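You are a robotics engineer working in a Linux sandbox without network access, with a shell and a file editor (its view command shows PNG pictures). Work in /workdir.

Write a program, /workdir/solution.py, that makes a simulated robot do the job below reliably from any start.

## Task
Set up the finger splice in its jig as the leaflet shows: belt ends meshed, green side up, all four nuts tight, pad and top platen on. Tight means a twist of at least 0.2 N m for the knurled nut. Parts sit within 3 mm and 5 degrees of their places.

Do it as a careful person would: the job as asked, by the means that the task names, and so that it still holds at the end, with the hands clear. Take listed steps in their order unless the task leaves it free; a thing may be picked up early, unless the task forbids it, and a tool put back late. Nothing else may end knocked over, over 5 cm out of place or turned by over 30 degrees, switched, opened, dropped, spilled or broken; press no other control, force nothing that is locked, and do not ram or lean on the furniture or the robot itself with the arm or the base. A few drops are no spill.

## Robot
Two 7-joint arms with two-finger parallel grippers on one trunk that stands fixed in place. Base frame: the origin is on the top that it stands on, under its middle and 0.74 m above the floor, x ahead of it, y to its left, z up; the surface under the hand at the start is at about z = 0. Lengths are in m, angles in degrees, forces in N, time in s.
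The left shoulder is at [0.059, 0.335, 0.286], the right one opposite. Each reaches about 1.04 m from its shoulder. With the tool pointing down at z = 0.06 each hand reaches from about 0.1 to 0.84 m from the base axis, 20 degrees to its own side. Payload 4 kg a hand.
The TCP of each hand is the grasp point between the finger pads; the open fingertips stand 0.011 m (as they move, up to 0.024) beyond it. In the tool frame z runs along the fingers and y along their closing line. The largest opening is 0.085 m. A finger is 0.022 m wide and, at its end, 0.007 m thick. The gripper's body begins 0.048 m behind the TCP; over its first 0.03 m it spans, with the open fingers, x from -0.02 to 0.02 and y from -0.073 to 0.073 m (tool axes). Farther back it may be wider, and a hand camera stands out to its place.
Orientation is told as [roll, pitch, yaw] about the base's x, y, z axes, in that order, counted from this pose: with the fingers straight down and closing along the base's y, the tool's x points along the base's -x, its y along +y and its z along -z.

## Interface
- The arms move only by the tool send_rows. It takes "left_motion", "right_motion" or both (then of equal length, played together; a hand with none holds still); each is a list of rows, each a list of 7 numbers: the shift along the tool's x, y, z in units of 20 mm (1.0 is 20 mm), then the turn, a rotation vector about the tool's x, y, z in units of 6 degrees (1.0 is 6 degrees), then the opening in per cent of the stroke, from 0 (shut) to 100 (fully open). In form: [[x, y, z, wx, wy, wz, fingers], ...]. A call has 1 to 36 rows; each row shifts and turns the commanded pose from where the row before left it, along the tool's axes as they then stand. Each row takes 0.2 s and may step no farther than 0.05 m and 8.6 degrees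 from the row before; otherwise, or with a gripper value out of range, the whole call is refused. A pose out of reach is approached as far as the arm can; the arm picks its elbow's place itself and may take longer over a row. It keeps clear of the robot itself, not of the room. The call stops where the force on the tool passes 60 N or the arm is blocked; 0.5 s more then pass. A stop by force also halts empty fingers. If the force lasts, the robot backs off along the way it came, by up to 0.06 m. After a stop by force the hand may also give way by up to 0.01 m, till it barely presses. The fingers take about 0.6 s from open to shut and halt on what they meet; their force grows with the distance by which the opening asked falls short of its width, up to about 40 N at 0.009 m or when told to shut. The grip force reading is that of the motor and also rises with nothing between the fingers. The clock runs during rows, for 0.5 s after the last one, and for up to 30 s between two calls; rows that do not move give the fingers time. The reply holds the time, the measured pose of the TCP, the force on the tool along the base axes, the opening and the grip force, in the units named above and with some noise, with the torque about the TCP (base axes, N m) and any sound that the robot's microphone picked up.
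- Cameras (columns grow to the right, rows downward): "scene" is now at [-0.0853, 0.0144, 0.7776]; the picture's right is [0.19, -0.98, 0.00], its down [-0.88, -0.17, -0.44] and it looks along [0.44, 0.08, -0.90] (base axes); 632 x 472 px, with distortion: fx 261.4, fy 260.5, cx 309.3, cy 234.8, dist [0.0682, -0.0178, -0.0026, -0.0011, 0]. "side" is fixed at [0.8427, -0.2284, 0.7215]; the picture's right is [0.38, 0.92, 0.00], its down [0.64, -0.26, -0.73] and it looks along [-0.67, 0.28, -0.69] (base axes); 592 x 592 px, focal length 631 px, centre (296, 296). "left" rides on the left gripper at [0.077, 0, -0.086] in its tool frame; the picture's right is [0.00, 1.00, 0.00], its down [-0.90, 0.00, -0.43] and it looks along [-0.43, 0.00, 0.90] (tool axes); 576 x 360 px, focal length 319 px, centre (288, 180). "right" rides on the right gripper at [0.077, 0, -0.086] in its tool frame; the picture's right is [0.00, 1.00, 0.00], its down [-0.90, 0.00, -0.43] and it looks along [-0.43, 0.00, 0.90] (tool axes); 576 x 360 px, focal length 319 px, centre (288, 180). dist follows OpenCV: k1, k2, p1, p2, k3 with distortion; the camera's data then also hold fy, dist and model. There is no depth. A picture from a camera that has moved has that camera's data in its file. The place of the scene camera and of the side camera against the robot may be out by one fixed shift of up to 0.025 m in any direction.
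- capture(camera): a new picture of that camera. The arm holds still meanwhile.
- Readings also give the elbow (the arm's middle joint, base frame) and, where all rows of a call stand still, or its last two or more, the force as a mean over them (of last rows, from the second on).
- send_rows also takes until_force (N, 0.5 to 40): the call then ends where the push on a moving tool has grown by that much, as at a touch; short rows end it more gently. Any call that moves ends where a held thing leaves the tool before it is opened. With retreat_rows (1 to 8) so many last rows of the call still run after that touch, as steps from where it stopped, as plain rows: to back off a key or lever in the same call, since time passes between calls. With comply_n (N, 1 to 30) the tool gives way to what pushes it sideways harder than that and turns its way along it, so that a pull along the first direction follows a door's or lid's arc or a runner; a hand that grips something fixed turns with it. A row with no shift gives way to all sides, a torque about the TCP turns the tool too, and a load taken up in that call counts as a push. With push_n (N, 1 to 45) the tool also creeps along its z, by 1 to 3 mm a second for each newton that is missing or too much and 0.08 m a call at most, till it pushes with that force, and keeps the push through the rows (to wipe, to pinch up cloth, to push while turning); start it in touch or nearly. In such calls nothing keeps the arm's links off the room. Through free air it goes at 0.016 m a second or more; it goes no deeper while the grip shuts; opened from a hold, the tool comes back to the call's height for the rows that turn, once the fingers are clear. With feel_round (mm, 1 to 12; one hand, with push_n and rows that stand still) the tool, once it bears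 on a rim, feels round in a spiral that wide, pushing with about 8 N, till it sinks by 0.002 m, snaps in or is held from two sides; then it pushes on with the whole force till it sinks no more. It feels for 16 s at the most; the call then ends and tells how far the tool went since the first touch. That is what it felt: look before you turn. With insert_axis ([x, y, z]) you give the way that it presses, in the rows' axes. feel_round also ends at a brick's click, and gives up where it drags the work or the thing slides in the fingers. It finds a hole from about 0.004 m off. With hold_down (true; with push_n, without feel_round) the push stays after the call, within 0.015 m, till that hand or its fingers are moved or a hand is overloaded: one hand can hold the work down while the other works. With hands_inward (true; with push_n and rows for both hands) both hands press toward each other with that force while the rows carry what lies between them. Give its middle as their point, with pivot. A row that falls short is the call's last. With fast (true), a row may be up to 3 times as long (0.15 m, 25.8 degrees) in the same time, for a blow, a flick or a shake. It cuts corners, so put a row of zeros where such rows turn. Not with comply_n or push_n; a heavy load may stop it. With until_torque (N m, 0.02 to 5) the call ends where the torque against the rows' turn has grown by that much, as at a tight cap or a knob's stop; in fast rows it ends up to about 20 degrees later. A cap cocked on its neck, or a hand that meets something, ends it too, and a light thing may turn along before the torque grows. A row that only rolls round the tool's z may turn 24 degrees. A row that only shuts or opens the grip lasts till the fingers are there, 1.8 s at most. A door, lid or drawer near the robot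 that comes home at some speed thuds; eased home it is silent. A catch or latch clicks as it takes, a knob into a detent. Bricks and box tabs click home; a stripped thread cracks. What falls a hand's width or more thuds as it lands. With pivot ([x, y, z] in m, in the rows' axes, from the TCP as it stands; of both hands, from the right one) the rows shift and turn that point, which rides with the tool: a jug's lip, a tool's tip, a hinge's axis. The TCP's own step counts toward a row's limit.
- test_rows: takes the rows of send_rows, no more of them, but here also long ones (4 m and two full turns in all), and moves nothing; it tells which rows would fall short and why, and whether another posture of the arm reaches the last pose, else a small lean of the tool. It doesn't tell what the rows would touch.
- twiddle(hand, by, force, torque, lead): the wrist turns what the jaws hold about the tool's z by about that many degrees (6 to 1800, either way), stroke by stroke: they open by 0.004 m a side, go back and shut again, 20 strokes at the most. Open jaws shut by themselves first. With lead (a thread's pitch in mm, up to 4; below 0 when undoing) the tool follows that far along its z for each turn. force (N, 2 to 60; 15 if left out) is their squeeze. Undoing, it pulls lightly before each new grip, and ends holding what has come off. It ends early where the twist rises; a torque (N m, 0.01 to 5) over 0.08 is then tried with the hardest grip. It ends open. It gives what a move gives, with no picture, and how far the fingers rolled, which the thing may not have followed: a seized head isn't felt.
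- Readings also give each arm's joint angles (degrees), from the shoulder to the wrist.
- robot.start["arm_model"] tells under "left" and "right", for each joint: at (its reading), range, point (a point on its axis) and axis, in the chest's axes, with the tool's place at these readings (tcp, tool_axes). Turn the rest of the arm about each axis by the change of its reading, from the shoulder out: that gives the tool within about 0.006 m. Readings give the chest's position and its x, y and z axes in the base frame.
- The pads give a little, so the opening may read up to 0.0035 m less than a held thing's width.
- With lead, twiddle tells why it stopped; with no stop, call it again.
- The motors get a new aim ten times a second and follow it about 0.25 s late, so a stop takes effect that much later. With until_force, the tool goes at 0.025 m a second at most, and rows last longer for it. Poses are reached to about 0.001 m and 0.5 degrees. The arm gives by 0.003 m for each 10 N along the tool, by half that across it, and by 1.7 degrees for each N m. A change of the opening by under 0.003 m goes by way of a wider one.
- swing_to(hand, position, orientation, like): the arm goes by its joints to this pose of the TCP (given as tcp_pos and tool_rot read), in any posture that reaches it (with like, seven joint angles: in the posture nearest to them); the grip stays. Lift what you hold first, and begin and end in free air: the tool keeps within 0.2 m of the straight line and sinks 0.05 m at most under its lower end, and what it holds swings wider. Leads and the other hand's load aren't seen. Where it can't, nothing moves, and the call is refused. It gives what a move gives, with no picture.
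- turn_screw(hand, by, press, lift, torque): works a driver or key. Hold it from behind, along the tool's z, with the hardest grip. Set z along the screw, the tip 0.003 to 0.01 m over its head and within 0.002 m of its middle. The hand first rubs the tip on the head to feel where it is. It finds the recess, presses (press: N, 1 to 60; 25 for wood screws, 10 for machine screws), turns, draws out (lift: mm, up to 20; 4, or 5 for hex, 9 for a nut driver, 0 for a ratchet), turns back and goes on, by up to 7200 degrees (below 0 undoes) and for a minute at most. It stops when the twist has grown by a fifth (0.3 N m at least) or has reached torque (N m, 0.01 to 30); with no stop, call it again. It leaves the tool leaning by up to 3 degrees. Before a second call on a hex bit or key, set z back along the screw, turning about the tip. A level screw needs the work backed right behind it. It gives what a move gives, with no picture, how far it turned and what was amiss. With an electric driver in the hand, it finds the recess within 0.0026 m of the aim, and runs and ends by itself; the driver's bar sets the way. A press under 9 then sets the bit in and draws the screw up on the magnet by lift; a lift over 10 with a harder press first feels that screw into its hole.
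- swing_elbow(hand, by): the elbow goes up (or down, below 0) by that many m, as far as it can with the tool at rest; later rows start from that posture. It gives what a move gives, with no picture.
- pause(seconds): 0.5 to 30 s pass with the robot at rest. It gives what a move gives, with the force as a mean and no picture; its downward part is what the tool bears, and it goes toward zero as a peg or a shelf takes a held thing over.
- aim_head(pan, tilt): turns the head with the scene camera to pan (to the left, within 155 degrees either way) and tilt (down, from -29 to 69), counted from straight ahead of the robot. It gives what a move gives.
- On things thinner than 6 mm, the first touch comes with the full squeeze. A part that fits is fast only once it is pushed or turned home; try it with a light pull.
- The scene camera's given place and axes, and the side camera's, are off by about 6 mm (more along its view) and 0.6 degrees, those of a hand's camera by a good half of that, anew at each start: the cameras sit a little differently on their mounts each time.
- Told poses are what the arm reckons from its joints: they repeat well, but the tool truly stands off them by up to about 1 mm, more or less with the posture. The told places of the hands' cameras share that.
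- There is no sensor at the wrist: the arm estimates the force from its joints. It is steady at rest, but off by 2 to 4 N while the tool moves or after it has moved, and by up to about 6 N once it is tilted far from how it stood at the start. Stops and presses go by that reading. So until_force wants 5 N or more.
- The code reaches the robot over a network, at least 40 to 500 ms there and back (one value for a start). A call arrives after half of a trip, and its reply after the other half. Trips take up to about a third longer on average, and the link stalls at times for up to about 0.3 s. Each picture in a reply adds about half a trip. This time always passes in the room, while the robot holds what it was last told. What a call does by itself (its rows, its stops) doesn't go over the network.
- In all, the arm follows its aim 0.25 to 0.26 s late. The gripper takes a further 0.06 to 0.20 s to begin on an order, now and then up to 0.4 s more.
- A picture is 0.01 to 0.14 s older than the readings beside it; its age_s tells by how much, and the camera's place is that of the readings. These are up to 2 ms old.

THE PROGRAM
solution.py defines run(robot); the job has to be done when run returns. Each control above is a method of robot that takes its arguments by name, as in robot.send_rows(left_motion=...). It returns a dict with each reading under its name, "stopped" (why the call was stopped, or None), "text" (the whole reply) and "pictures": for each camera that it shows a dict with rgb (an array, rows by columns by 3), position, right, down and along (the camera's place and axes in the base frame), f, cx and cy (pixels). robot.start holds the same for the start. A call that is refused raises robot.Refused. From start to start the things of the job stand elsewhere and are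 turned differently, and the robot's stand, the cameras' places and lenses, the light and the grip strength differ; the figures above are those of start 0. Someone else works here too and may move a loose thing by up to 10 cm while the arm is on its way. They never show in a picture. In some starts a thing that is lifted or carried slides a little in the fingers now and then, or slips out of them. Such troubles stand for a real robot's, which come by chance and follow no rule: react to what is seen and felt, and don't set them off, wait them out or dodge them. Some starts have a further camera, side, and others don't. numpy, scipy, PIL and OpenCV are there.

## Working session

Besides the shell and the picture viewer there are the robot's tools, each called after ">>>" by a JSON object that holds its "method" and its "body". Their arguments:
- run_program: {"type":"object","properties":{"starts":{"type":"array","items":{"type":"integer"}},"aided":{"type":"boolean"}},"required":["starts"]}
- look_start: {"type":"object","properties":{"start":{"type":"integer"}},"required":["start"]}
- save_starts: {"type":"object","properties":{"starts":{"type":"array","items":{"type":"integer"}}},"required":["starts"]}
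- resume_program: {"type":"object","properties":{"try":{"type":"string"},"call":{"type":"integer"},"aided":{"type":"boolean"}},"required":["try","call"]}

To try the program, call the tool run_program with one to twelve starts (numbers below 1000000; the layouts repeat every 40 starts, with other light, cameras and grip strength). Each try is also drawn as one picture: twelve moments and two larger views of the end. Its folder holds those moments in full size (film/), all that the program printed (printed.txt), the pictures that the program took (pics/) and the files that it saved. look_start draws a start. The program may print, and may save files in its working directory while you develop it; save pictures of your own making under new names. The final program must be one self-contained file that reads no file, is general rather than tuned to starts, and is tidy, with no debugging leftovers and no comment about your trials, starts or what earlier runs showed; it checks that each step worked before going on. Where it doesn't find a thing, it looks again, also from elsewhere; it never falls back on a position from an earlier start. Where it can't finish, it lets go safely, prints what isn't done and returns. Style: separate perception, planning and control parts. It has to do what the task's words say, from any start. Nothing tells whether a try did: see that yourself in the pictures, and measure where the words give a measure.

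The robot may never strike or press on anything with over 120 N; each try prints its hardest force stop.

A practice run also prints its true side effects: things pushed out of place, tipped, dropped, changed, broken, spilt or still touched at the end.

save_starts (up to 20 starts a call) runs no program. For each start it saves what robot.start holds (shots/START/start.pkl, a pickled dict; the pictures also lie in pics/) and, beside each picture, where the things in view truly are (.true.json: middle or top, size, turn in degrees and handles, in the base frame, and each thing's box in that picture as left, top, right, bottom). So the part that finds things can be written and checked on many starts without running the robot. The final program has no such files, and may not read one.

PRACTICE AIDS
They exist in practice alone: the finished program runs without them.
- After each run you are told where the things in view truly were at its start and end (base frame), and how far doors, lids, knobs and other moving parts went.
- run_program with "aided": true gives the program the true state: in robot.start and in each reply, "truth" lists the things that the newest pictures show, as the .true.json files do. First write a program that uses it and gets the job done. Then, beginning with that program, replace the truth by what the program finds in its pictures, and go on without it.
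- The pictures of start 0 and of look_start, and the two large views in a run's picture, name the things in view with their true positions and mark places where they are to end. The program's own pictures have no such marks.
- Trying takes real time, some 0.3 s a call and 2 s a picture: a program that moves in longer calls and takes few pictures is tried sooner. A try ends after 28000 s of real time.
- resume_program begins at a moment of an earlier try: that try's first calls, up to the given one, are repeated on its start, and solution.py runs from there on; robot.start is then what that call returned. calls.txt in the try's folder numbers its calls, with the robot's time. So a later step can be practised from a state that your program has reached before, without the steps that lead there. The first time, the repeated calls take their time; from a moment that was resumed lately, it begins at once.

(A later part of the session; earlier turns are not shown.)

```bash
cd /workdir/dev; cat src/5_control.py src/9_debug.py
```

```text
# ======================================================================================================
# Control
# ======================================================================================================

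ROWS_PER_CALL = 36
PARKED_JOINTS = [-65, 19, 0, 79, 0, 82, 0]


class Trouble(Exception):
    """A step did not work."""


class GivingUp(Exception):
    """A step did not work, though it was tried in all the ways there are."""


class Arm:
    """One arm with its gripper and its camera. Each move starts from the measured pose."""

    def __init__(self, robot, side):
        self.robot, self.side = robot, side
        start = robot.start
        self.chain = Chain(start['arm_model'][side], pose(start['chest position'], np.transpose(start['chest axes'])))
        self.read(start)
        self.mount = inverse(self.tool) @ told_camera(start['pictures'][side])
        self.jaws = FULL_OPENING    # the opening asked
        self.grip = None            # how it holds a part
        self.least_width = 0.0      # under which the part is gone
        self.parked = False
        self.tint = None

    def read(self, reply):
        angles = reply[f'{self.side}_tool_rot']
        axes = Rotation.from_euler('xyz', angles, degrees=True).as_matrix() @ POINTING_DOWN
        self.tool = pose(reply[f'{self.side}_tcp_pos'], axes)
        self.joints = np.radians(reply[f'{self.side}_joint angles'])
        self.width = reply[f'{self.side}_width']
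        return reply

    @property
    def body(self):
        hand = gripper(self.width)
        return hand + self.grip.load if self.grip else hand

    @property
    def load_pose(self):
        return self.tool @ inverse(self.grip.hold)

    def look(self):
        picture = self.robot.capture(camera=self.side)['pictures'][self.side]
        return View(picture, self.tool @ self.mount, self.tint, fingers(self.width).grown(2 * MM).at(self.tool))

    def rows(self, path, opening):
        steps = [inverse(here) @ there for here, there in zip([self.tool] + path, path)]
        percent = float(np.clip(100 * opening / FULL_OPENING, 0, 100))
        return [[*map(float, step[:3, 3] / (20 * MM)), *map(float, turn_vector(step[:3, :3]) / (6 * DEG)), percent]
                for step in steps]

    def can_go(self, path, opening):
        """Whether the robot itself finds the path in reach and clear of its own body."""
        sparse = path[::-1][::1 + len(path) // ROWS_PER_CALL][::-1]
        try:
            return 'fall short' not in self.robot.test_rows(**{f'{self.side}_motion': self.rows(sparse, opening)})['text']
        except self.robot.Refused:
            return False

    def send(self, path, **options):
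        """Runs a path; gives why it was stopped, or None."""
        self.parked = False
        rows = self.rows(path, self.jaws)
        for first in range(0, len(rows), ROWS_PER_CALL):
            motion = {f'{self.side}_motion': rows[first:first + ROWS_PER_CALL]}
            stopped = self.read(self.robot.send_rows(**motion, **options))['stopped']
            if self.grip and (self.width < self.least_width or 'left the tool' in (stopped or '')):
                name, self.grip = self.grip.kind.name, None
                raise Trouble(f'the {name} slipped out of the {self.side} hand')
            if stopped:
                return stopped
        return None

    def go(self, *legs):
        for leg in legs:
            stopped = self.send(leg + leg[-1:])
            distance, angle = gap(self.tool, leg[-1])
            if stopped or distance > 12 * MM or angle > 4 * DEG:
                raise Trouble(f'the {self.side} arm did not get where it was sent')

    def error(self, target):
        """How far the tool is from a pose, in units of what the arm can hold."""
        x, y, z = (target - self.tool)[:3, 3]
        return max(np.hypot(x, y) / (0.45 * MM), abs(z) / (0.8 * MM), gap(self.tool, target)[1] / (0.5 * DEG))

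    def settle(self, target, tolerance=1.0):
        """Goes a short way to a pose, and takes out what is left of the error."""
        for _ in range(3):
            if self.error(target) < tolerance:
                return
            self.go(line(self.tool, target, 20 * MM))

    def feel(self, target, force, step=5 * MM):
        """Goes toward a pose until it touches something; tells whether it did."""
        return bool(self.send(line(self.tool, target, step) + [target], until_force=force))

    def rise(self, height):
        self.go(line(self.tool, shifted(self.tool, UP * height)))

    def set_jaws(self, opening):
        self.grip = None
        if abs(opening - self.jaws) > 0.5 * MM:
            self.jaws = opening
            self.send([self.tool] * 3)

    def shut(self, grip):
        """Shuts the jaws on a part; tells whether they hold something of its width."""
        kind = grip.kind
        least, most = sorted((grip.width, kind.width))
        self.set_jaws(0.0 if kind.squeeze == 1 else least - kind.squeeze * 9 * MM)
        if least - 4 * MM < self.width < most + 2 * MM:
            self.grip = grip
            self.least_width = max(min(self.width, least) - 3.5 * MM, (min(self.width, least) + self.jaws) / 2)
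        return self.grip is not None

    def release(self):
        width = max(self.width, self.grip.kind.width) if self.grip else self.width
        self.set_jaws(min(width + 2 * RELEASE_PLAY + 1 * MM, FULL_OPENING))

    def raise_elbow(self):
        """Brings the elbow back to the top of its circle, from where the arm turns farthest both ways."""
        if abs(self.joints[[2, 4]]).max() > 25 * DEG:
            with contextlib.suppress(self.robot.Refused):
                self.read(self.robot.swing_elbow(hand=self.side, by=0.3))

    def swing_to_parked(self):
        angles = Rotation.from_matrix(self.chain.parked[:3, :3] @ POINTING_DOWN).as_euler('xyz', degrees=True)
        self.read(self.robot.swing_to(hand=self.side, position=self.chain.parked[:3, 3].tolist(),
                                      orientation=angles.tolist(), like=PARKED_JOINTS))

    def twiddle(self, angle, torque):
        """Turns a nut clockwise by up to angle. Gives the torque at which it stopped, 0 if it did not."""
        text = self.read(self.robot.twiddle(hand=self.side, by=float(angle / DEG), force=15, torque=torque,
                                            lead=PITCH / MM))['text']
        self.jaws = self.width
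        slipped = re.search(r'at about ([\d.]+) N m', text)
        if slipped:
            return float(slipped.group(1))
        return torque if 'rose to the torque asked for' in text else 0.0


# ---- development only -------------------------------------------------------------------------------
import pickle as _pickle, time as _time, traceback as _tb, functools as _ft
np.set_printoptions(precision=1, suppress=True, linewidth=220)
_LIMIT = 1700
_REC, _T0, _NOW, _DEPTH = [], _time.time(), [0.0], [0]
def _show(T):
    return np.r_[T[:3, 3] * 1000, turn_vector(T[:3, :3] @ turn(-UP * yaw_of(T)))[:2] / DEG, yaw_of(T) / DEG]
_LINES, _print = [], print
def _log(*a):
    text = ' '.join(map(str, (f'{len(_REC) - 1:3d} {_NOW[0]:5.0f}', ' ' * _DEPTH[0], *a))); _LINES.append(text)
    if _ECHO: _print(text)
_ECHO = globals().get('ECHO', False)
def print(*a):
    _log('**', *a)
    if not _ECHO: _print(len(_REC) - 1, *a)
class _Proxy:
    def __init__(s, robot): s.r = robot; s.Refused = robot.Refused; s.start = robot.start; s.keep('start', {}, robot.start)
    def keep(s, name, k, r):
        if isinstance(r, dict):
            r = {a: b for a, b in r.items() if a != 'truth'}
            r['pictures'] = {c: {a: b for a, b in p.items() if a != 'rgb'} for c, p in r.get('pictures', {}).items()}
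            _NOW[0] = r.get('t', _NOW[0])
        _REC.append((name, k, r))
    def __getattr__(s, name):
        def call(**k):
            if _NOW[0] > _LIMIT: raise SystemError('DEV time limit')
            try: r = getattr(s.r, name)(**k)
            except s.Refused as e:
                s.keep(name, k, str(e)); _log('REFUSED', name, e); raise
            s.keep(name, k, r)
            extra = [l[:170] for l in r['text'].split('\n') if not l.startswith(('left_', 'right_', 'chest', 'head', 't:', 'stops so', 'every row')) and 'joints allow' not in l and 'as far as the arm can: row 1' not in l and 'changed by as much' not in l]
            if extra and name != 'capture': _log('  >', name, extra)
            return r
        return call
def _trace(owner, name, before=None, after=None):
    raw = owner[name] if isinstance(owner, dict) else owner.__dict__[name]
    static = isinstance(raw, staticmethod); f = raw.__func__ if static else raw
    @_ft.wraps(f)
    def g(*a, **k):
        if before: _log(name, *before(*a, **k)); _DEPTH[0] += 1
        try: r = f(*a, **k)
        finally: _DEPTH[0] -= bool(before)
        if after:
            out = after(r, *a, **k)
            if out is not None: _log(name, '=', *out)
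        return r
    if isinstance(owner, dict): owner[name] = g
    else: setattr(owner, name, staticmethod(g) if static else g)
_G = globals()
def _fit(f, e): return (_show(inverse(e) @ f.pose), round(float(f.share), 2), f.count)
_trace(Job, 'work_on', lambda s, seat: ('=====', seat.kind.name, f'real {_time.time() - _T0:.0f}'))
_trace(Job, 'recover', lambda s, seat: ())
_trace(Job, 'park', None, lambda r, s, arm: None)
_trace(Job, 'measure_camera', None, lambda r, s, arm: (arm.side, arm.mount[:3, 3] * 1000, _show(s.world.jig)))
_trace(Job, 'get_bearings', None, lambda r, s: ('shift', s.scene_shift * 1000, 'leaflet', s.world.leaflet is not None and _show(s.world.leaflet)))
_trace(World, 'note', None, lambda r, w, v, c, h: (h, [(p.kind.name[:5] + str(round(p.kind.tip / DEG) or ''), *(int(x * 1000) for x in p.pose[:3, 3]), *([round(p.blur * 1000)] if p.blur else [])) for p in w.parts if h > .25 or norm((p.pose[:3, 3] - c)[:2]) < h * 1.3],))
_trace(Job, 'plan_for', None, lambda p, s, *a: ('none',) if p is None else (p.arm.side, 'seat' if p.seated else 'FETCH', _show(p.part.pose), round(p.part.kind.tip / DEG) or '', 'lean', round(slope_of(p.grip.hold) / DEG), 'play', p.grip.play, 'at', (p.grip.hold[:3, 3] * 1000).round(), 'legs', len(p.approach), (p.arm.joints / DEG).round()))
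_trace(_G, 'fit_held', None, lambda f, v, k, e: _fit(f, e))
_trace(_G, 'fit_jig', None, lambda f, v, e, *a, **k: _fit(f, e))
_trace(_G, 'best_fit', None, lambda f, v, k, e, sp, *a, **kw: _fit(f, e) if _tb.extract_stack()[-3].name in ('lies_true', 'nut_on') else None)
_trace(World, 'exact', None, lambda r, w, v, p, o: None if _tb.extract_stack()[-3].name == 'note' else (r and (_show(inverse(p.pose) @ r.pose), round(r.kind.tip / DEG)),))
_trace(Arm, 'feel', None, lambda r, a, t, *x: (r, (a.tool - t)[:3, 3] * 1000))
_trace(Arm, 'shut', None, lambda r, a, g: (r, a.width))
_trace(Arm, 'swing_to_parked', lambda a: (a.side, (a.joints / DEG).round()))
_trace(Arm, 'twiddle', None, lambda r, a, an, t: (r, round(an / DEG), _show(a.tool)[:3]))
_trace(Job, 'lower', None, lambda r, a, w, s: (r, (a.tool - s)[:3, 3] * 1000))
_trace(Job, 'start_nut', None, lambda r, j, a, s: (r, (a.tool - s)[:3, 3] * 1000))
_trace(Job, 'nut_on', None, lambda r, *a: (r and round(r[1] * 1000, 2),))
_trace(Job, 'wind_back', None, lambda r, j, a, p: ((a.joints / DEG).round(),))
_trace(Job, 'sits', None, lambda r, *a: (r,))
_run = run
def run(robot):
    try: _run(_Proxy(robot))
    except Exception: print(_tb.format_exc())
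    finally:
        _log(f'END real {_time.time() - _T0:.0f} cpu {_time.process_time():.0f}')
        if type(robot).__name__ != 'Replay':
            with open('rec.pkl', 'wb') as f: _pickle.dump(_REC, f)
            with open('log.txt', 'w') as f: f.write('\n'.join(_LINES) + '\n')
# ---- practice drops
_INJECT = globals().get('INJECT', 0)
if _INJECT:
    _S = dict(rng=None, seen=set(), mode=None)
    def _drop(arm, path):
        rows = arm.rows(path, arm.jaws)
        while len(rows) > 34:
            arm.read(arm.robot.send_rows(**{f'{arm.side}_motion': rows[:30]})); rows = rows[30:]
        for row in rows[-2:]: row[6] = min(100., float(100 * (arm.width + 7 * MM) / FULL_OPENING))
        arm.read(arm.robot.send_rows(**{f'{arm.side}_motion': rows + [[0.] * 6 + [rows[-1][6]]]}))
        name, arm.grip, arm.jaws = arm.grip.kind.name, None, 0.0
        arm.read(arm.robot.send_rows(**{f'{arm.side}_motion': [[0.] * 7] * 3}))
        raise Trouble(f'DROP {name}')
    _put_in, _line_up = Job.put_in, Job.line_up
    def _inject(job, arm, seat, goal):
        if _S['rng'] is None: _S['rng'] = np.random.default_rng(int(abs(job.robot.start['left_tcp_pos'][0]) * 1e4) + _INJECT)
        rng = _S['rng']
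        if seat not in _S['seen']:
            _S['seen'].add(seat)
            if rng.random() < (0.35 if seat.kind is NUT else 0.7):
                way = job.planner.space(arm, 2 * MM).carry(arm.joints, arm.tool, arm.grip, [goal])
                if way:
                    path = [arm.tool] + sum(way[1], []); fine = sum((line(a, b, 12 * MM, 4 * DEG) for a, b in zip(path, path[1:])), [])
                    on = [k for k, t in enumerate(fine) if job.world.over_jig(t @ inverse(arm.grip.hold), 25 * MM)]
                    k = rng.choice(on) if rng.random() < 0.7 else rng.integers(len(fine))
                    _log('INJECT', k, len(fine)); _drop(arm, fine[:k + 1])
        return _put_in(job, arm, seat, goal)
    Job.put_in = _inject
    def _no_run_down(job, seat):
        arm = next(a for a in job.arms if not a.parked); arm.rise(max(0.001, 0.1 - arm.tool[2, 3]))
    Job.run_down = _no_run_down
```

```bash
cd /workdir/dev; cat src/6_job.py
```

```text
# ======================================================================================================
# The job
# ======================================================================================================

TIGHT_TORQUE, ASKED_TORQUE, SNUG_TORQUE = 0.26, 0.34, 0.08
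SNUG_GAP = 0.8 * MM                 # left under a bar's first nut, so that the bar stays level for the second
NUDGES = np.array([(0, 0), (0, 0), (0, 0.5), (0, -0.5), (0.6, 0), (-0.6, 0), (0, 1), (0, -1)]) * MM
TRIES_PER_SEAT = 12
# Where to look for a part that is hidden: distance and direction from the shoulder, outward in degrees.
LOOKOUTS = ((0.23, 30), (0.23, -50), (0.23, 110), (0.48, 0), (0.48, -50), (0.48, 110), (0.64, -25), (0.64, 25))


class Job:
    def __init__(self, robot):
        self.robot = robot
        self.arms = [Arm(robot, side) for side in ('left', 'right')]
        self.world = World()
        self.planner = Planner(self.world, self.arms)
        self.scene_shift = np.zeros(3)

    def do(self):
        """Takes the leaflet's steps in their order, and goes on after a mishap."""
        self.get_bearings()
        tries, mishap = collections.Counter(), False
        while seat := self.world.next_seat():
            tries[seat] += 1
            if tries[seat] > TRIES_PER_SEAT:
                raise GivingUp(f'the {seat.kind.name} could not be put in its place')
            try:
                if mishap:
                    self.recover(seat)
                    mishap = False
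                self.work_on(seat)
            except Trouble as trouble:
                print(f'Trying again: {trouble}.')
                mishap = True
        self.park_all()

    def work_on(self, seat):
        if not seat.filled:
            self.bring(seat)
        if seat.filled:
            if seat.kind is NUT:
                self.run_down(seat)
            seat.done, self.world.mislaid = True, None

    def undone(self):
        seats = self.world.seats
        loose = [seat for seat in seats if seat.kind is NUT and not (seat.done and self.world.mate(seat).done)]
        return ([f'{seat.kind.name} not in place' for seat in seats if not seat.filled]
                + ['nut not tight' for seat in loose if seat.filled])

    # -------------------------------------------------------------------------------- moving about

    def move(self, arm, tool):
        """Takes an arm to a pose in free air, the other one parked; tells whether there was a way."""
        legs = self.planner.space(arm).route(tool)
        if legs is None or not self.make_way(arm).can_go(sum(legs, []), arm.jaws):
            return False
        arm.go(*legs)
        return True

    def make_way(self, arm):
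        for other in self.arms:
            if other is not arm:
                self.park(other)
        return arm

    def park(self, arm):
        if arm.parked:
            return
        arm.raise_elbow()
        legs = self.planner.space(arm).route(arm.chain.parked)
        if legs and arm.can_go(sum(legs, []), arm.jaws):
            arm.go(*legs)
        else:
            self.climb(arm)
        if not gap(arm.tool, arm.chain.parked)[0] < 0.02 or abs(arm.joints[[2, 4]]).max() > 75 * DEG:
            arm.swing_to_parked()
        arm.parked = True

    def park_all(self):
        for arm in self.arms:
            self.park(arm)

    @staticmethod
    def climb(arm):
        """Lifts the hand over the leaflet's height, drawing it in where it is far out."""
        arm.go(line(arm.tool, arm.chain.raised(arm.tool, 0.37)))

    # -------------------------------------------------------------------------------- finding things

    def scene_view(self, picture=None):
        picture = picture or self.robot.capture(camera='scene')['pictures']['scene']
        return View(picture, shifted(told_camera(picture), self.scene_shift))

    def get_bearings(self):
        """Finds the jig and the leaflet, measures both hand cameras against the jig, and notes the parts."""
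        world = self.world
        for arm in self.arms:
            self.climb(arm)
        self.park_all()
        for aim in (None, (0, 62), (35, 55), (-35, 55)):
            if aim:
                self.robot.aim_head(pan=aim[0], tilt=aim[1])
            view = self.scene_view()
            world.jig = find_jig(view, (0.45, 0), 0.55)
            if world.jig is not None:
                world.leaflet = find_leaflet(view, world.jig)
            if world.leaflet is not None:
                break
        if world.jig is None:
            raise Trouble('the jig was not found')
        seen_jig, seen_leaflet = world.jig, world.leaflet
        for arm in sorted(self.arms, key=lambda arm: -norm(arm.chain.shoulder - world.jig[:3, 3])):
            self.measure_camera(arm)
            self.scene_shift = (world.jig - seen_jig)[:3, 3]
            if seen_leaflet is not None:
                world.leaflet = shifted(seen_leaflet, self.scene_shift)
        if world.jig is seen_jig:
            raise Trouble('neither hand camera made out the jig')
        world.note(self.scene_view(view.picture), world.jig[:3, 3], 0.6)

    def measure_camera(self, arm):
        """Looks at the jig with the hand turned in several ways, which shows how its camera really sits."""
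        world, told_mount, sightings = self.world, arm.mount, []
        spots = apply(world.jig, [(u * MM, 0, 0) for u in (0, 30, -30, 60, -60, 90, -90)])
        spot = min(spots, key=lambda spot: arm.chain.strain(pose(spot + 0.1 * UP, POINTING_DOWN)))
        for twist, height in ((0, 0.17), (100, 0.1), (0, 0.1), (-100, 0.1), (50, 0.13), (-50, 0.13), (150, 0.13)):
            if len(sightings) < 4 and self.move(arm, arm.chain.upright(spot + UP * height, twist * DEG)):
                view = arm.look()
                arm.tint = view.tint if arm.tint is None else arm.tint
                rough = world.jig if sightings else find_jig(view, world.jig[:3, 3], 0.06)
                fit = rough is not None and fit_jig(view, nearest_like(2, rough, world.jig), reach=12)
                if fit and fit.share > 0.8:
                    sightings.append((arm.tool, inverse(view.camera) @ fit.pose))
                    arm.mount, world.jig = calibrate(told_mount, sightings)

    def look_around(self, arm, half):
        """Notes the parts that a hand's camera sees around the spot it points at."""
        view = arm.look()
        ahead = view.camera[:3, 2]
        self.world.note(view, view.eye - ahead * view.eye[2] / min(ahead[2], -0.5), half)
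        return view

    def look_over_jig(self):
        """Looks at the whole jig from its two long sides; yields after each look."""
        for side in SIGNS:
            tool = self.world.jig @ level_pose(0, 19 * MM * side, 0.13, side * 90 * DEG) @ pose(axes=POINTING_DOWN)
            for arm in sorted(self.arms, key=lambda arm: arm.parked):
                if self.move(arm, tool):
                    yield self.look_around(arm, 0.25)
                    break

    def lookouts(self):
        """Looks for parts from ever more places; yields after each look."""
        for arm in self.arms:
            if not arm.parked and self.move(arm, arm.chain.upright(arm.tool[:3, 3] * (1, 1, 0) + 0.25 * UP, 0)):
                yield self.look_around(arm, 0.3)
        if self.world.mislaid:
            yield from self.look_over_jig()
        self.park_all()
        yield self.world.note(self.scene_view(), self.world.jig[:3, 3], 0.7)
        for arm in self.arms:
            yield self.look_around(arm, 0.42)
        for (reach, azimuth), arm in itertools.product(LOOKOUTS, self.arms):
            angle = azimuth * DEG * np.sign(arm.chain.shoulder[1])
            spot = apply(level_pose(*arm.chain.shoulder[:2], 0, angle), (reach, 0, 0.33))
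            if self.move(arm, arm.chain.upright(spot, 0)):
                yield self.look_around(arm, 0.42)

    def jig_in(self, view, part_solid):
        """The jig's pose as this very view shows it, for comparison with a part in the same view."""
        world = self.world
        fit = fit_jig(view, world.jig, (world.seated() + part_solid).grown(2 * MM), reach=5)
        return fit.pose if fit.good and gap(fit.pose, world.jig)[0] < 5 * MM else world.jig

    # -------------------------------------------------------------------------------- taking a part

    def plan_for(self, seat, arms, parts):
        """The best plan to bring one of these parts nearer to the seat that the robot confirms, or None."""
        def plans():
            yield from itertools.islice(self.planner.direct_plans(arms, parts, seat), 12)
            yield from itertools.islice(self.planner.fetch_plans(arms, parts, seat, self.scene_view()), 20)

        if not parts:
            return None
        for arm in arms:
            if not arm.parked:
                arm.raise_elbow()
        return next((plan for plan in plans() if self.make_way(plan.arm).can_go(plan.path, plan.grip.opening)), None)

    def choose(self, seat, lookouts):
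        """A plan for the seat. Goes on looking for parts as long as there is none."""
        for _ in itertools.chain([None], lookouts):
            plan = self.plan_for(seat, self.arms, self.world.next_parts(seat.kind))
            if plan:
                return plan
        raise GivingUp(f'no {seat.kind.name} was found in reach')

    def take(self, seat):
        """Goes to a part for the seat, makes sure of where it lies, and lifts it."""
        lookouts, plan = self.lookouts(), None
        for _ in range(10):
            sought = plan or self.choose(seat, lookouts)
            arm = sought.arm
            arm.jaws = sought.grip.opening
            arm.go(*sought.approach)
            plan = self.plan_for(seat, [arm], self.world.check(arm.look(), sought.part))
            if not plan:
                self.planner.failures.append(sought.part.pose @ sought.grip.hold)
            elif max(np.divide(gap(arm.tool, plan.approach[-1][-1]), (40 * MM, 35 * DEG))) < 1:
                self.grasp(plan)
                return plan
        raise Trouble(f'no {seat.kind.name} stayed where it was seen')

    def grasp(self, plan):
        arm, part, grip, world = plan.arm, plan.part, plan.grip, self.world
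        tool = part.pose @ grip.hold
        self.planner.failures.append(tool)
        arm.jaws = grip.opening
        arm.go(*plan.approach)
        arm.settle(above(part.pose) @ grip.hold, 3)
        doubt = 6 * MM * part.askew
        if arm.feel(shifted(tool, (2 * MM + doubt) * UP), 9) and arm.tool[2, 3] > tool[2, 3] + 3 * MM + doubt:
            raise Trouble(f'the fingers met something on their way to the {part.kind.name}')
        world.parts.remove(part)
        seen = world.exact(arm.look(), part, world.loose_solid(exact=True))
        if not seen or max(np.divide(gap(seen.pose, part.pose), (6 * MM + doubt, 15 * DEG))) > 1:
            raise Trouble(f'the {part.kind.name} is not between the fingers')
        if part.askew:
            tool = shifted(tool, (seen.pose - part.pose)[:3, 3] * (1, 1, 0))
            arm.settle(shifted(tool, UP * (arm.tool - tool)[2, 3]), 2)
            if arm.feel(shifted(tool, -4 * MM * UP), 7, 2 * MM):
                arm.rise(2.5 * MM)
        else:
            arm.settle(seen.pose @ grip.hold, 1.3)
        self.pick_up(arm, grip)
        self.planner.failures.pop()

    def pick_up(self, arm, grip):
        """Shuts the fingers on the part between them, and lifts it."""
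        if not arm.shut(grip):
            raise Trouble(f'the fingers did not hold the {grip.kind.name}')
        lifted = above(arm.load_pose) @ grip.hold
        if arm.feel(shifted(arm.tool, 12 * MM * UP), 18):
            arm.release()
            raise Trouble(f'the {grip.kind.name} did not come free')
        arm.go(line(arm.tool, lifted, 20 * MM))
        arm.grip = grip.placing
        self.check_grip(arm)

    @staticmethod
    def check_grip(arm):
        """Measures how the part sits in the fingers. Gives the view."""
        view = arm.look()
        fit = fit_held(view, arm.grip.kind, arm.load_pose)
        if fit.good:
            arm.grip = replace(arm.grip, hold=inverse(fit.pose) @ arm.tool)
        return view

    # -------------------------------------------------------------------------------- placing a part

    def carry(self, arm, goals):
        """Carries the held part to above one of the goals. Gives that goal, or None if there is no way."""
        for slack in (2 * MM, 8 * MM):
            way = self.planner.space(arm, slack).carry(arm.joints, arm.tool, arm.grip, goals)
            if way and arm.can_go(sum(way[1], []) + way[2], arm.jaws):
                arm.go(*way[1])
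                return way[0]
            arm.raise_elbow()
        return None

    def put_down(self, arm, stops):
        """Leaves the held part at one of the stops on the bench or, with no way there, where it is."""
        stop = self.carry(arm, stops)
        if stop is not None:
            self.check_grip(arm)
            arm.settle(above(stop) @ arm.grip.hold, 4)
        tool = shifted(arm.tool, -UP * arm.load_pose[2, 3])
        if not arm.feel(shifted(tool, 5 * MM * UP), 10):
            arm.feel(shifted(tool, -3 * MM * UP), 7, 2 * MM)
        self.world.parts.append(Part(arm.grip.kind, arm.load_pose, 3 * MM))
        arm.release()
        arm.rise(CARRY_HEIGHT)

    def line_up(self, arm, place):
        """Holds the part at a place over the jig, going by pictures that show both. Gives the jig's pose."""
        for _ in range(4):
            view = self.check_grip(arm)
            jig = self.jig_in(view, arm.grip.load.at(arm.tool))
            target = jig @ place @ arm.grip.hold
            error, height = arm.error(target), (arm.tool - target)[2, 3]
            if height > 5 * MM:
                arm.settle(shifted(target, UP * height), 3)
                if arm.feel(target, 10):
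                    raise Trouble(f'the {arm.grip.kind.name} met something over the jig')
                continue
            arm.settle(target)
            if error < 4:
                break
        return jig

    def put_in(self, arm, seat, goal):
        """Puts the held part in its seat, and lets go of it."""
        if self.carry(arm, [goal]) is None:
            self.planner.failures.append(shifted(arm.tool, UP * (seat.kind.stand - CARRY_HEIGHT)))
            raise Trouble(f'there is no way to carry the {seat.kind.name} to its place')
        place = inverse(self.world.jig) @ goal
        if seat.kind is NUT:
            place = self.wind_back(arm, place)
        for x, y in NUDGES:
            stages = [place @ pose((x, y, 0)) @ stage for stage in (*seat.way_in, pose())]
            jig = self.line_up(arm, shifted(stages[0], UP * (seat.entry + 3 * MM - place[2, 3])))
            waiting = arm.tool
            *way_in, seated = (jig @ stage @ arm.grip.hold for stage in stages)
            if self.start_nut(arm, seated) if seat.kind is NUT else self.lower(arm, way_in, seated):
                arm.release()
                return
            arm.rise((waiting - arm.tool)[2, 3])
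        raise Trouble(f'the {seat.kind.name} did not go into its place')

    @staticmethod
    def lower(arm, way_in, seated):
        """Takes the part along its way in, and down till it bears; tells whether that is in its seat."""
        if any(arm.feel(stage, 9, 2 * MM) for stage in way_in):
            return False
        if way_in:
            arm.settle(way_in[-1])
        pressed = shifted(seated, -2.5 * MM * UP)
        arm.send(line(arm.tool, seated, 2 * MM) + line(seated, pressed, 2 * MM) + [pressed], until_force=9)
        return arm.tool[2, 3] < seated[2, 3] + 2.2 * MM

    def sits(self, arm, seat):
        """Whether the hand's camera shows a part lying true in the seat."""
        world, view = self.world, arm.look()
        jig = self.jig_in(view, seat.kind.solid.at(world.jig @ seat.pose))
        return lies_true(view, seat, jig, world.seated().grown(-0.5 * MM) + world.seated(seat.kind.colour).grown(2 * MM))

    def bring(self, seat):
        """Takes a part to the seat, or to a stop on the way there."""
        plan = self.take(seat)
        arm = plan.arm
        if not plan.seated:
            self.put_down(arm, [plan.goal])
            return
        self.put_in(arm, seat, plan.goal)
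        if seat.kind is not NUT:
            arm.rise(CARRY_HEIGHT - seat.pose[2, 3])
            if not self.sits(arm, seat):
                raise Trouble(f'the {seat.kind.name} does not lie true in its place')
        seat.filled = True

    # -------------------------------------------------------------------------------- after a mishap

    def recover(self, seat):
        """Frees the working arm, and looks at what has become of the part."""
        world, at_jig = self.world, False
        world.mislaid = seat.kind
        for arm in self.arms:
            if arm.parked:
                continue
            at_jig = not arm.grip and world.over_jig(arm.tool, 60 * MM)
            self.free(arm, seat)
            if at_jig and not seat.filled:
                seat.filled = self.nut_on(arm, seat) is not None if seat.kind is NUT else self.sits(arm, seat)
            if not seat.filled:
                self.look_around(arm, 0.25)
        if not seat.filled and (at_jig or world.missing(seat.kind)):
            for _ in self.look_over_jig():
                if not world.missing(seat.kind):
                    break

    def free(self, arm, seat):
        """Lifts the hand clear, and lays what it still holds on a free spot of the bench."""
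        if not arm.grip:
            arm.release()
        lift = CARRY_HEIGHT + 30 * MM - arm.tool[2, 3]
        if lift > 0 and arm.feel(shifted(arm.tool, lift * UP), 20):
            arm.release()
            arm.rise(lift)
        if arm.grip:
            self.put_down(arm, self.planner.free_stops(seat, self.scene_view()))

    # -------------------------------------------------------------------------------- the nuts

    def wind_back(self, arm, place):
        """Turns the held nut anticlockwise over its stud, to gain room for its first turn. Gives its place."""
        stud = self.world.jig @ place
        space = self.planner.space(arm)
        arm.raise_elbow()
        for twist in (150, 170, 120, 90):
            angle = twist * DEG - arm.chain.twist(arm.tool)
            back = orbit(arm.tool, stud, angle)
            path = back + orbit(back[-1], stud, -FIRST_TURN)
            if space.trail(arm.joints, path, arm.body, space.solid) is not None and arm.can_go(path, arm.jaws):
                arm.go(back)
                return place @ level_pose(0, 0, 0, angle)
        raise Trouble('the wrist has no room to start the nut')

    def start_nut(self, arm, seated):
        """Sets the nut on its stud and gives it a first turn. Tells whether the thread then holds it."""
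        touching = shifted(seated, UP * (THREAD_START - BAR_TOP))
        arm.feel(shifted(touching, -3.5 * MM * UP), 6, 1 * MM)
        if arm.tool[2, 3] > touching[2, 3] + 1.3 * MM:
            return False
        stud = seated @ inverse(arm.grip.hold)
        pressing = shifted(arm.tool, -1 * MM * UP)
        arm.send([pressing] + orbit(pressing, stud, -FIRST_TURN, PITCH))
        low = arm.tool[2, 3]
        arm.feel(shifted(arm.tool, 6 * MM * UP), 11, 1.5 * MM)
        if arm.tool[2, 3] < low + 2 * MM:
            return True
        arm.rise(4 * MM)
        arm.go(orbit(arm.tool, stud, FIRST_TURN))
        return False

    def nut_on(self, arm, seat):
        """The pose of the nut on a stud, as the hand's camera shows it, and the gap under it; or None."""
        view = arm.look()
        stud = self.jig_in(view, NUT.solid.at(self.world.jig @ seat.pose)) @ seat.pose
        fit = best_fit(view, NUT, shifted(stud, 2 * MM * UP), spread_of(0.15, 0.15, 3, 0.1, 0.1, 1),
                       [pose(), pose(3 * MM * UP)], reach=10)
        return (fit.pose, (inverse(stud) @ fit.pose)[2, 3]) if fit.good else None

    def straddle(self, seat):
        """Puts open fingers round the nut on a stud. Gives the arm, the nut's pose and the gap under it."""
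        stud = self.world.jig @ seat.pose
        lift = UP * (NUT.tip_height + finger_reach(NUT.width))
        for arm in self.arms:
            if not arm.parked and norm((arm.tool - stud)[:2, 3]) < 5 * MM:
                break
        else:
            arm = self.reach_over(above(stud)[:3, 3] + lift)
        for _ in range(2):
            seen = self.nut_on(arm, seat)
            if seen is None:
                seat.filled = seat.done = False
                raise Trouble('there is no nut on the stud')
            target = pose(seen[0][:3, 3] + lift, turn(UP * (yaw_of(arm.tool) + np.pi)) @ POINTING_DOWN)
            height = arm.tool[2, 3] - target[2, 3]
            if height < 5 * MM:
                break
            arm.settle(shifted(target, UP * height), 3)
            arm.set_jaws(NUT.width + 13 * MM)
            if arm.feel(target, 9):
                raise Trouble('the fingers met something on their way to the nut')
        arm.settle(target, 1.3)
        return arm, *seen

    def reach_over(self, point):
        """Takes whichever arm can to this point over the jig, with the hand upright."""
        for arm in self.arms:
            if not arm.parked and arm.tool[2, 3] < point[2] - 5 * MM:
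                arm.rise(point[2] - arm.tool[2, 3])
        for arm in sorted(self.arms, key=lambda arm: arm.chain.strain(pose(point, POINTING_DOWN)) + 0.6 * arm.parked):
            for twist in (np.clip(arm.chain.twist(arm.tool), -1, 1), 0, 1.5, -1.5):
                if self.move(arm, arm.chain.upright(point, twist)):
                    return arm
        raise Trouble('no arm reaches the stud')

    def run_down(self, seat):
        """Runs a started nut down. When both nuts of its bar are on, tightens them by turns."""
        mate = self.world.mate(seat)
        for nut in (seat, mate, seat) if mate.filled else (seat,):
            arm = self.screw_down(nut, tight=mate.filled)
        arm.rise(CARRY_HEIGHT - BAR_TOP)

    def screw_down(self, seat, tight):
        """Turns a nut till it is tight, or else till it is nearly down. Gives the arm that did it."""
        before = np.inf
        for _ in range(6):
            arm, nut, space_below = self.straddle(seat)
            if not tight and space_below < SNUG_GAP + 0.5 * MM:
                return arm
            if space_below > max(before - 0.5 * MM, 2.5 * MM):
                self.start_again(arm, seat, nut)
                before = np.inf
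                continue
            turns = 5 if tight else min(space_below - SNUG_GAP, 2.9 * MM) / PITCH
            torque = arm.twiddle(turns * 2 * np.pi, ASKED_TORQUE if tight else SNUG_TORQUE)
            if tight and torque >= TIGHT_TORQUE and self.straddle(seat)[2] < 2.5 * MM:
                return arm
            if not tight and torque:
                return arm
            before = space_below
        raise Trouble('the nut did not come tight')

    def start_again(self, arm, seat, nut):
        """Lifts a nut that does not follow the thread off its stud, and starts it anew."""
        seat.filled = seat.done = False
        self.pick_up(arm, Grip(NUT, inverse(nut) @ arm.tool))
        self.put_in(arm, seat, self.world.jig @ seat.pose)
        seat.filled = True

    def let_go(self):
        """Leaves the bench safely after giving up."""
        for arm in self.arms:
            with contextlib.suppress(Trouble, self.robot.Refused):
                if not arm.parked:
                    self.free(arm, self.world.next_seat())
                    self.park(arm)


def run(robot):
    job = Job(robot)
    try:
        job.do()
        print('The splice is set up.')
    except (Trouble, GivingUp, robot.Refused) as reason:
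        job.let_go()
        print(f'Stopped, as {reason}. Not done: {", ".join(job.undone()) or "parking the arms"}.')
```

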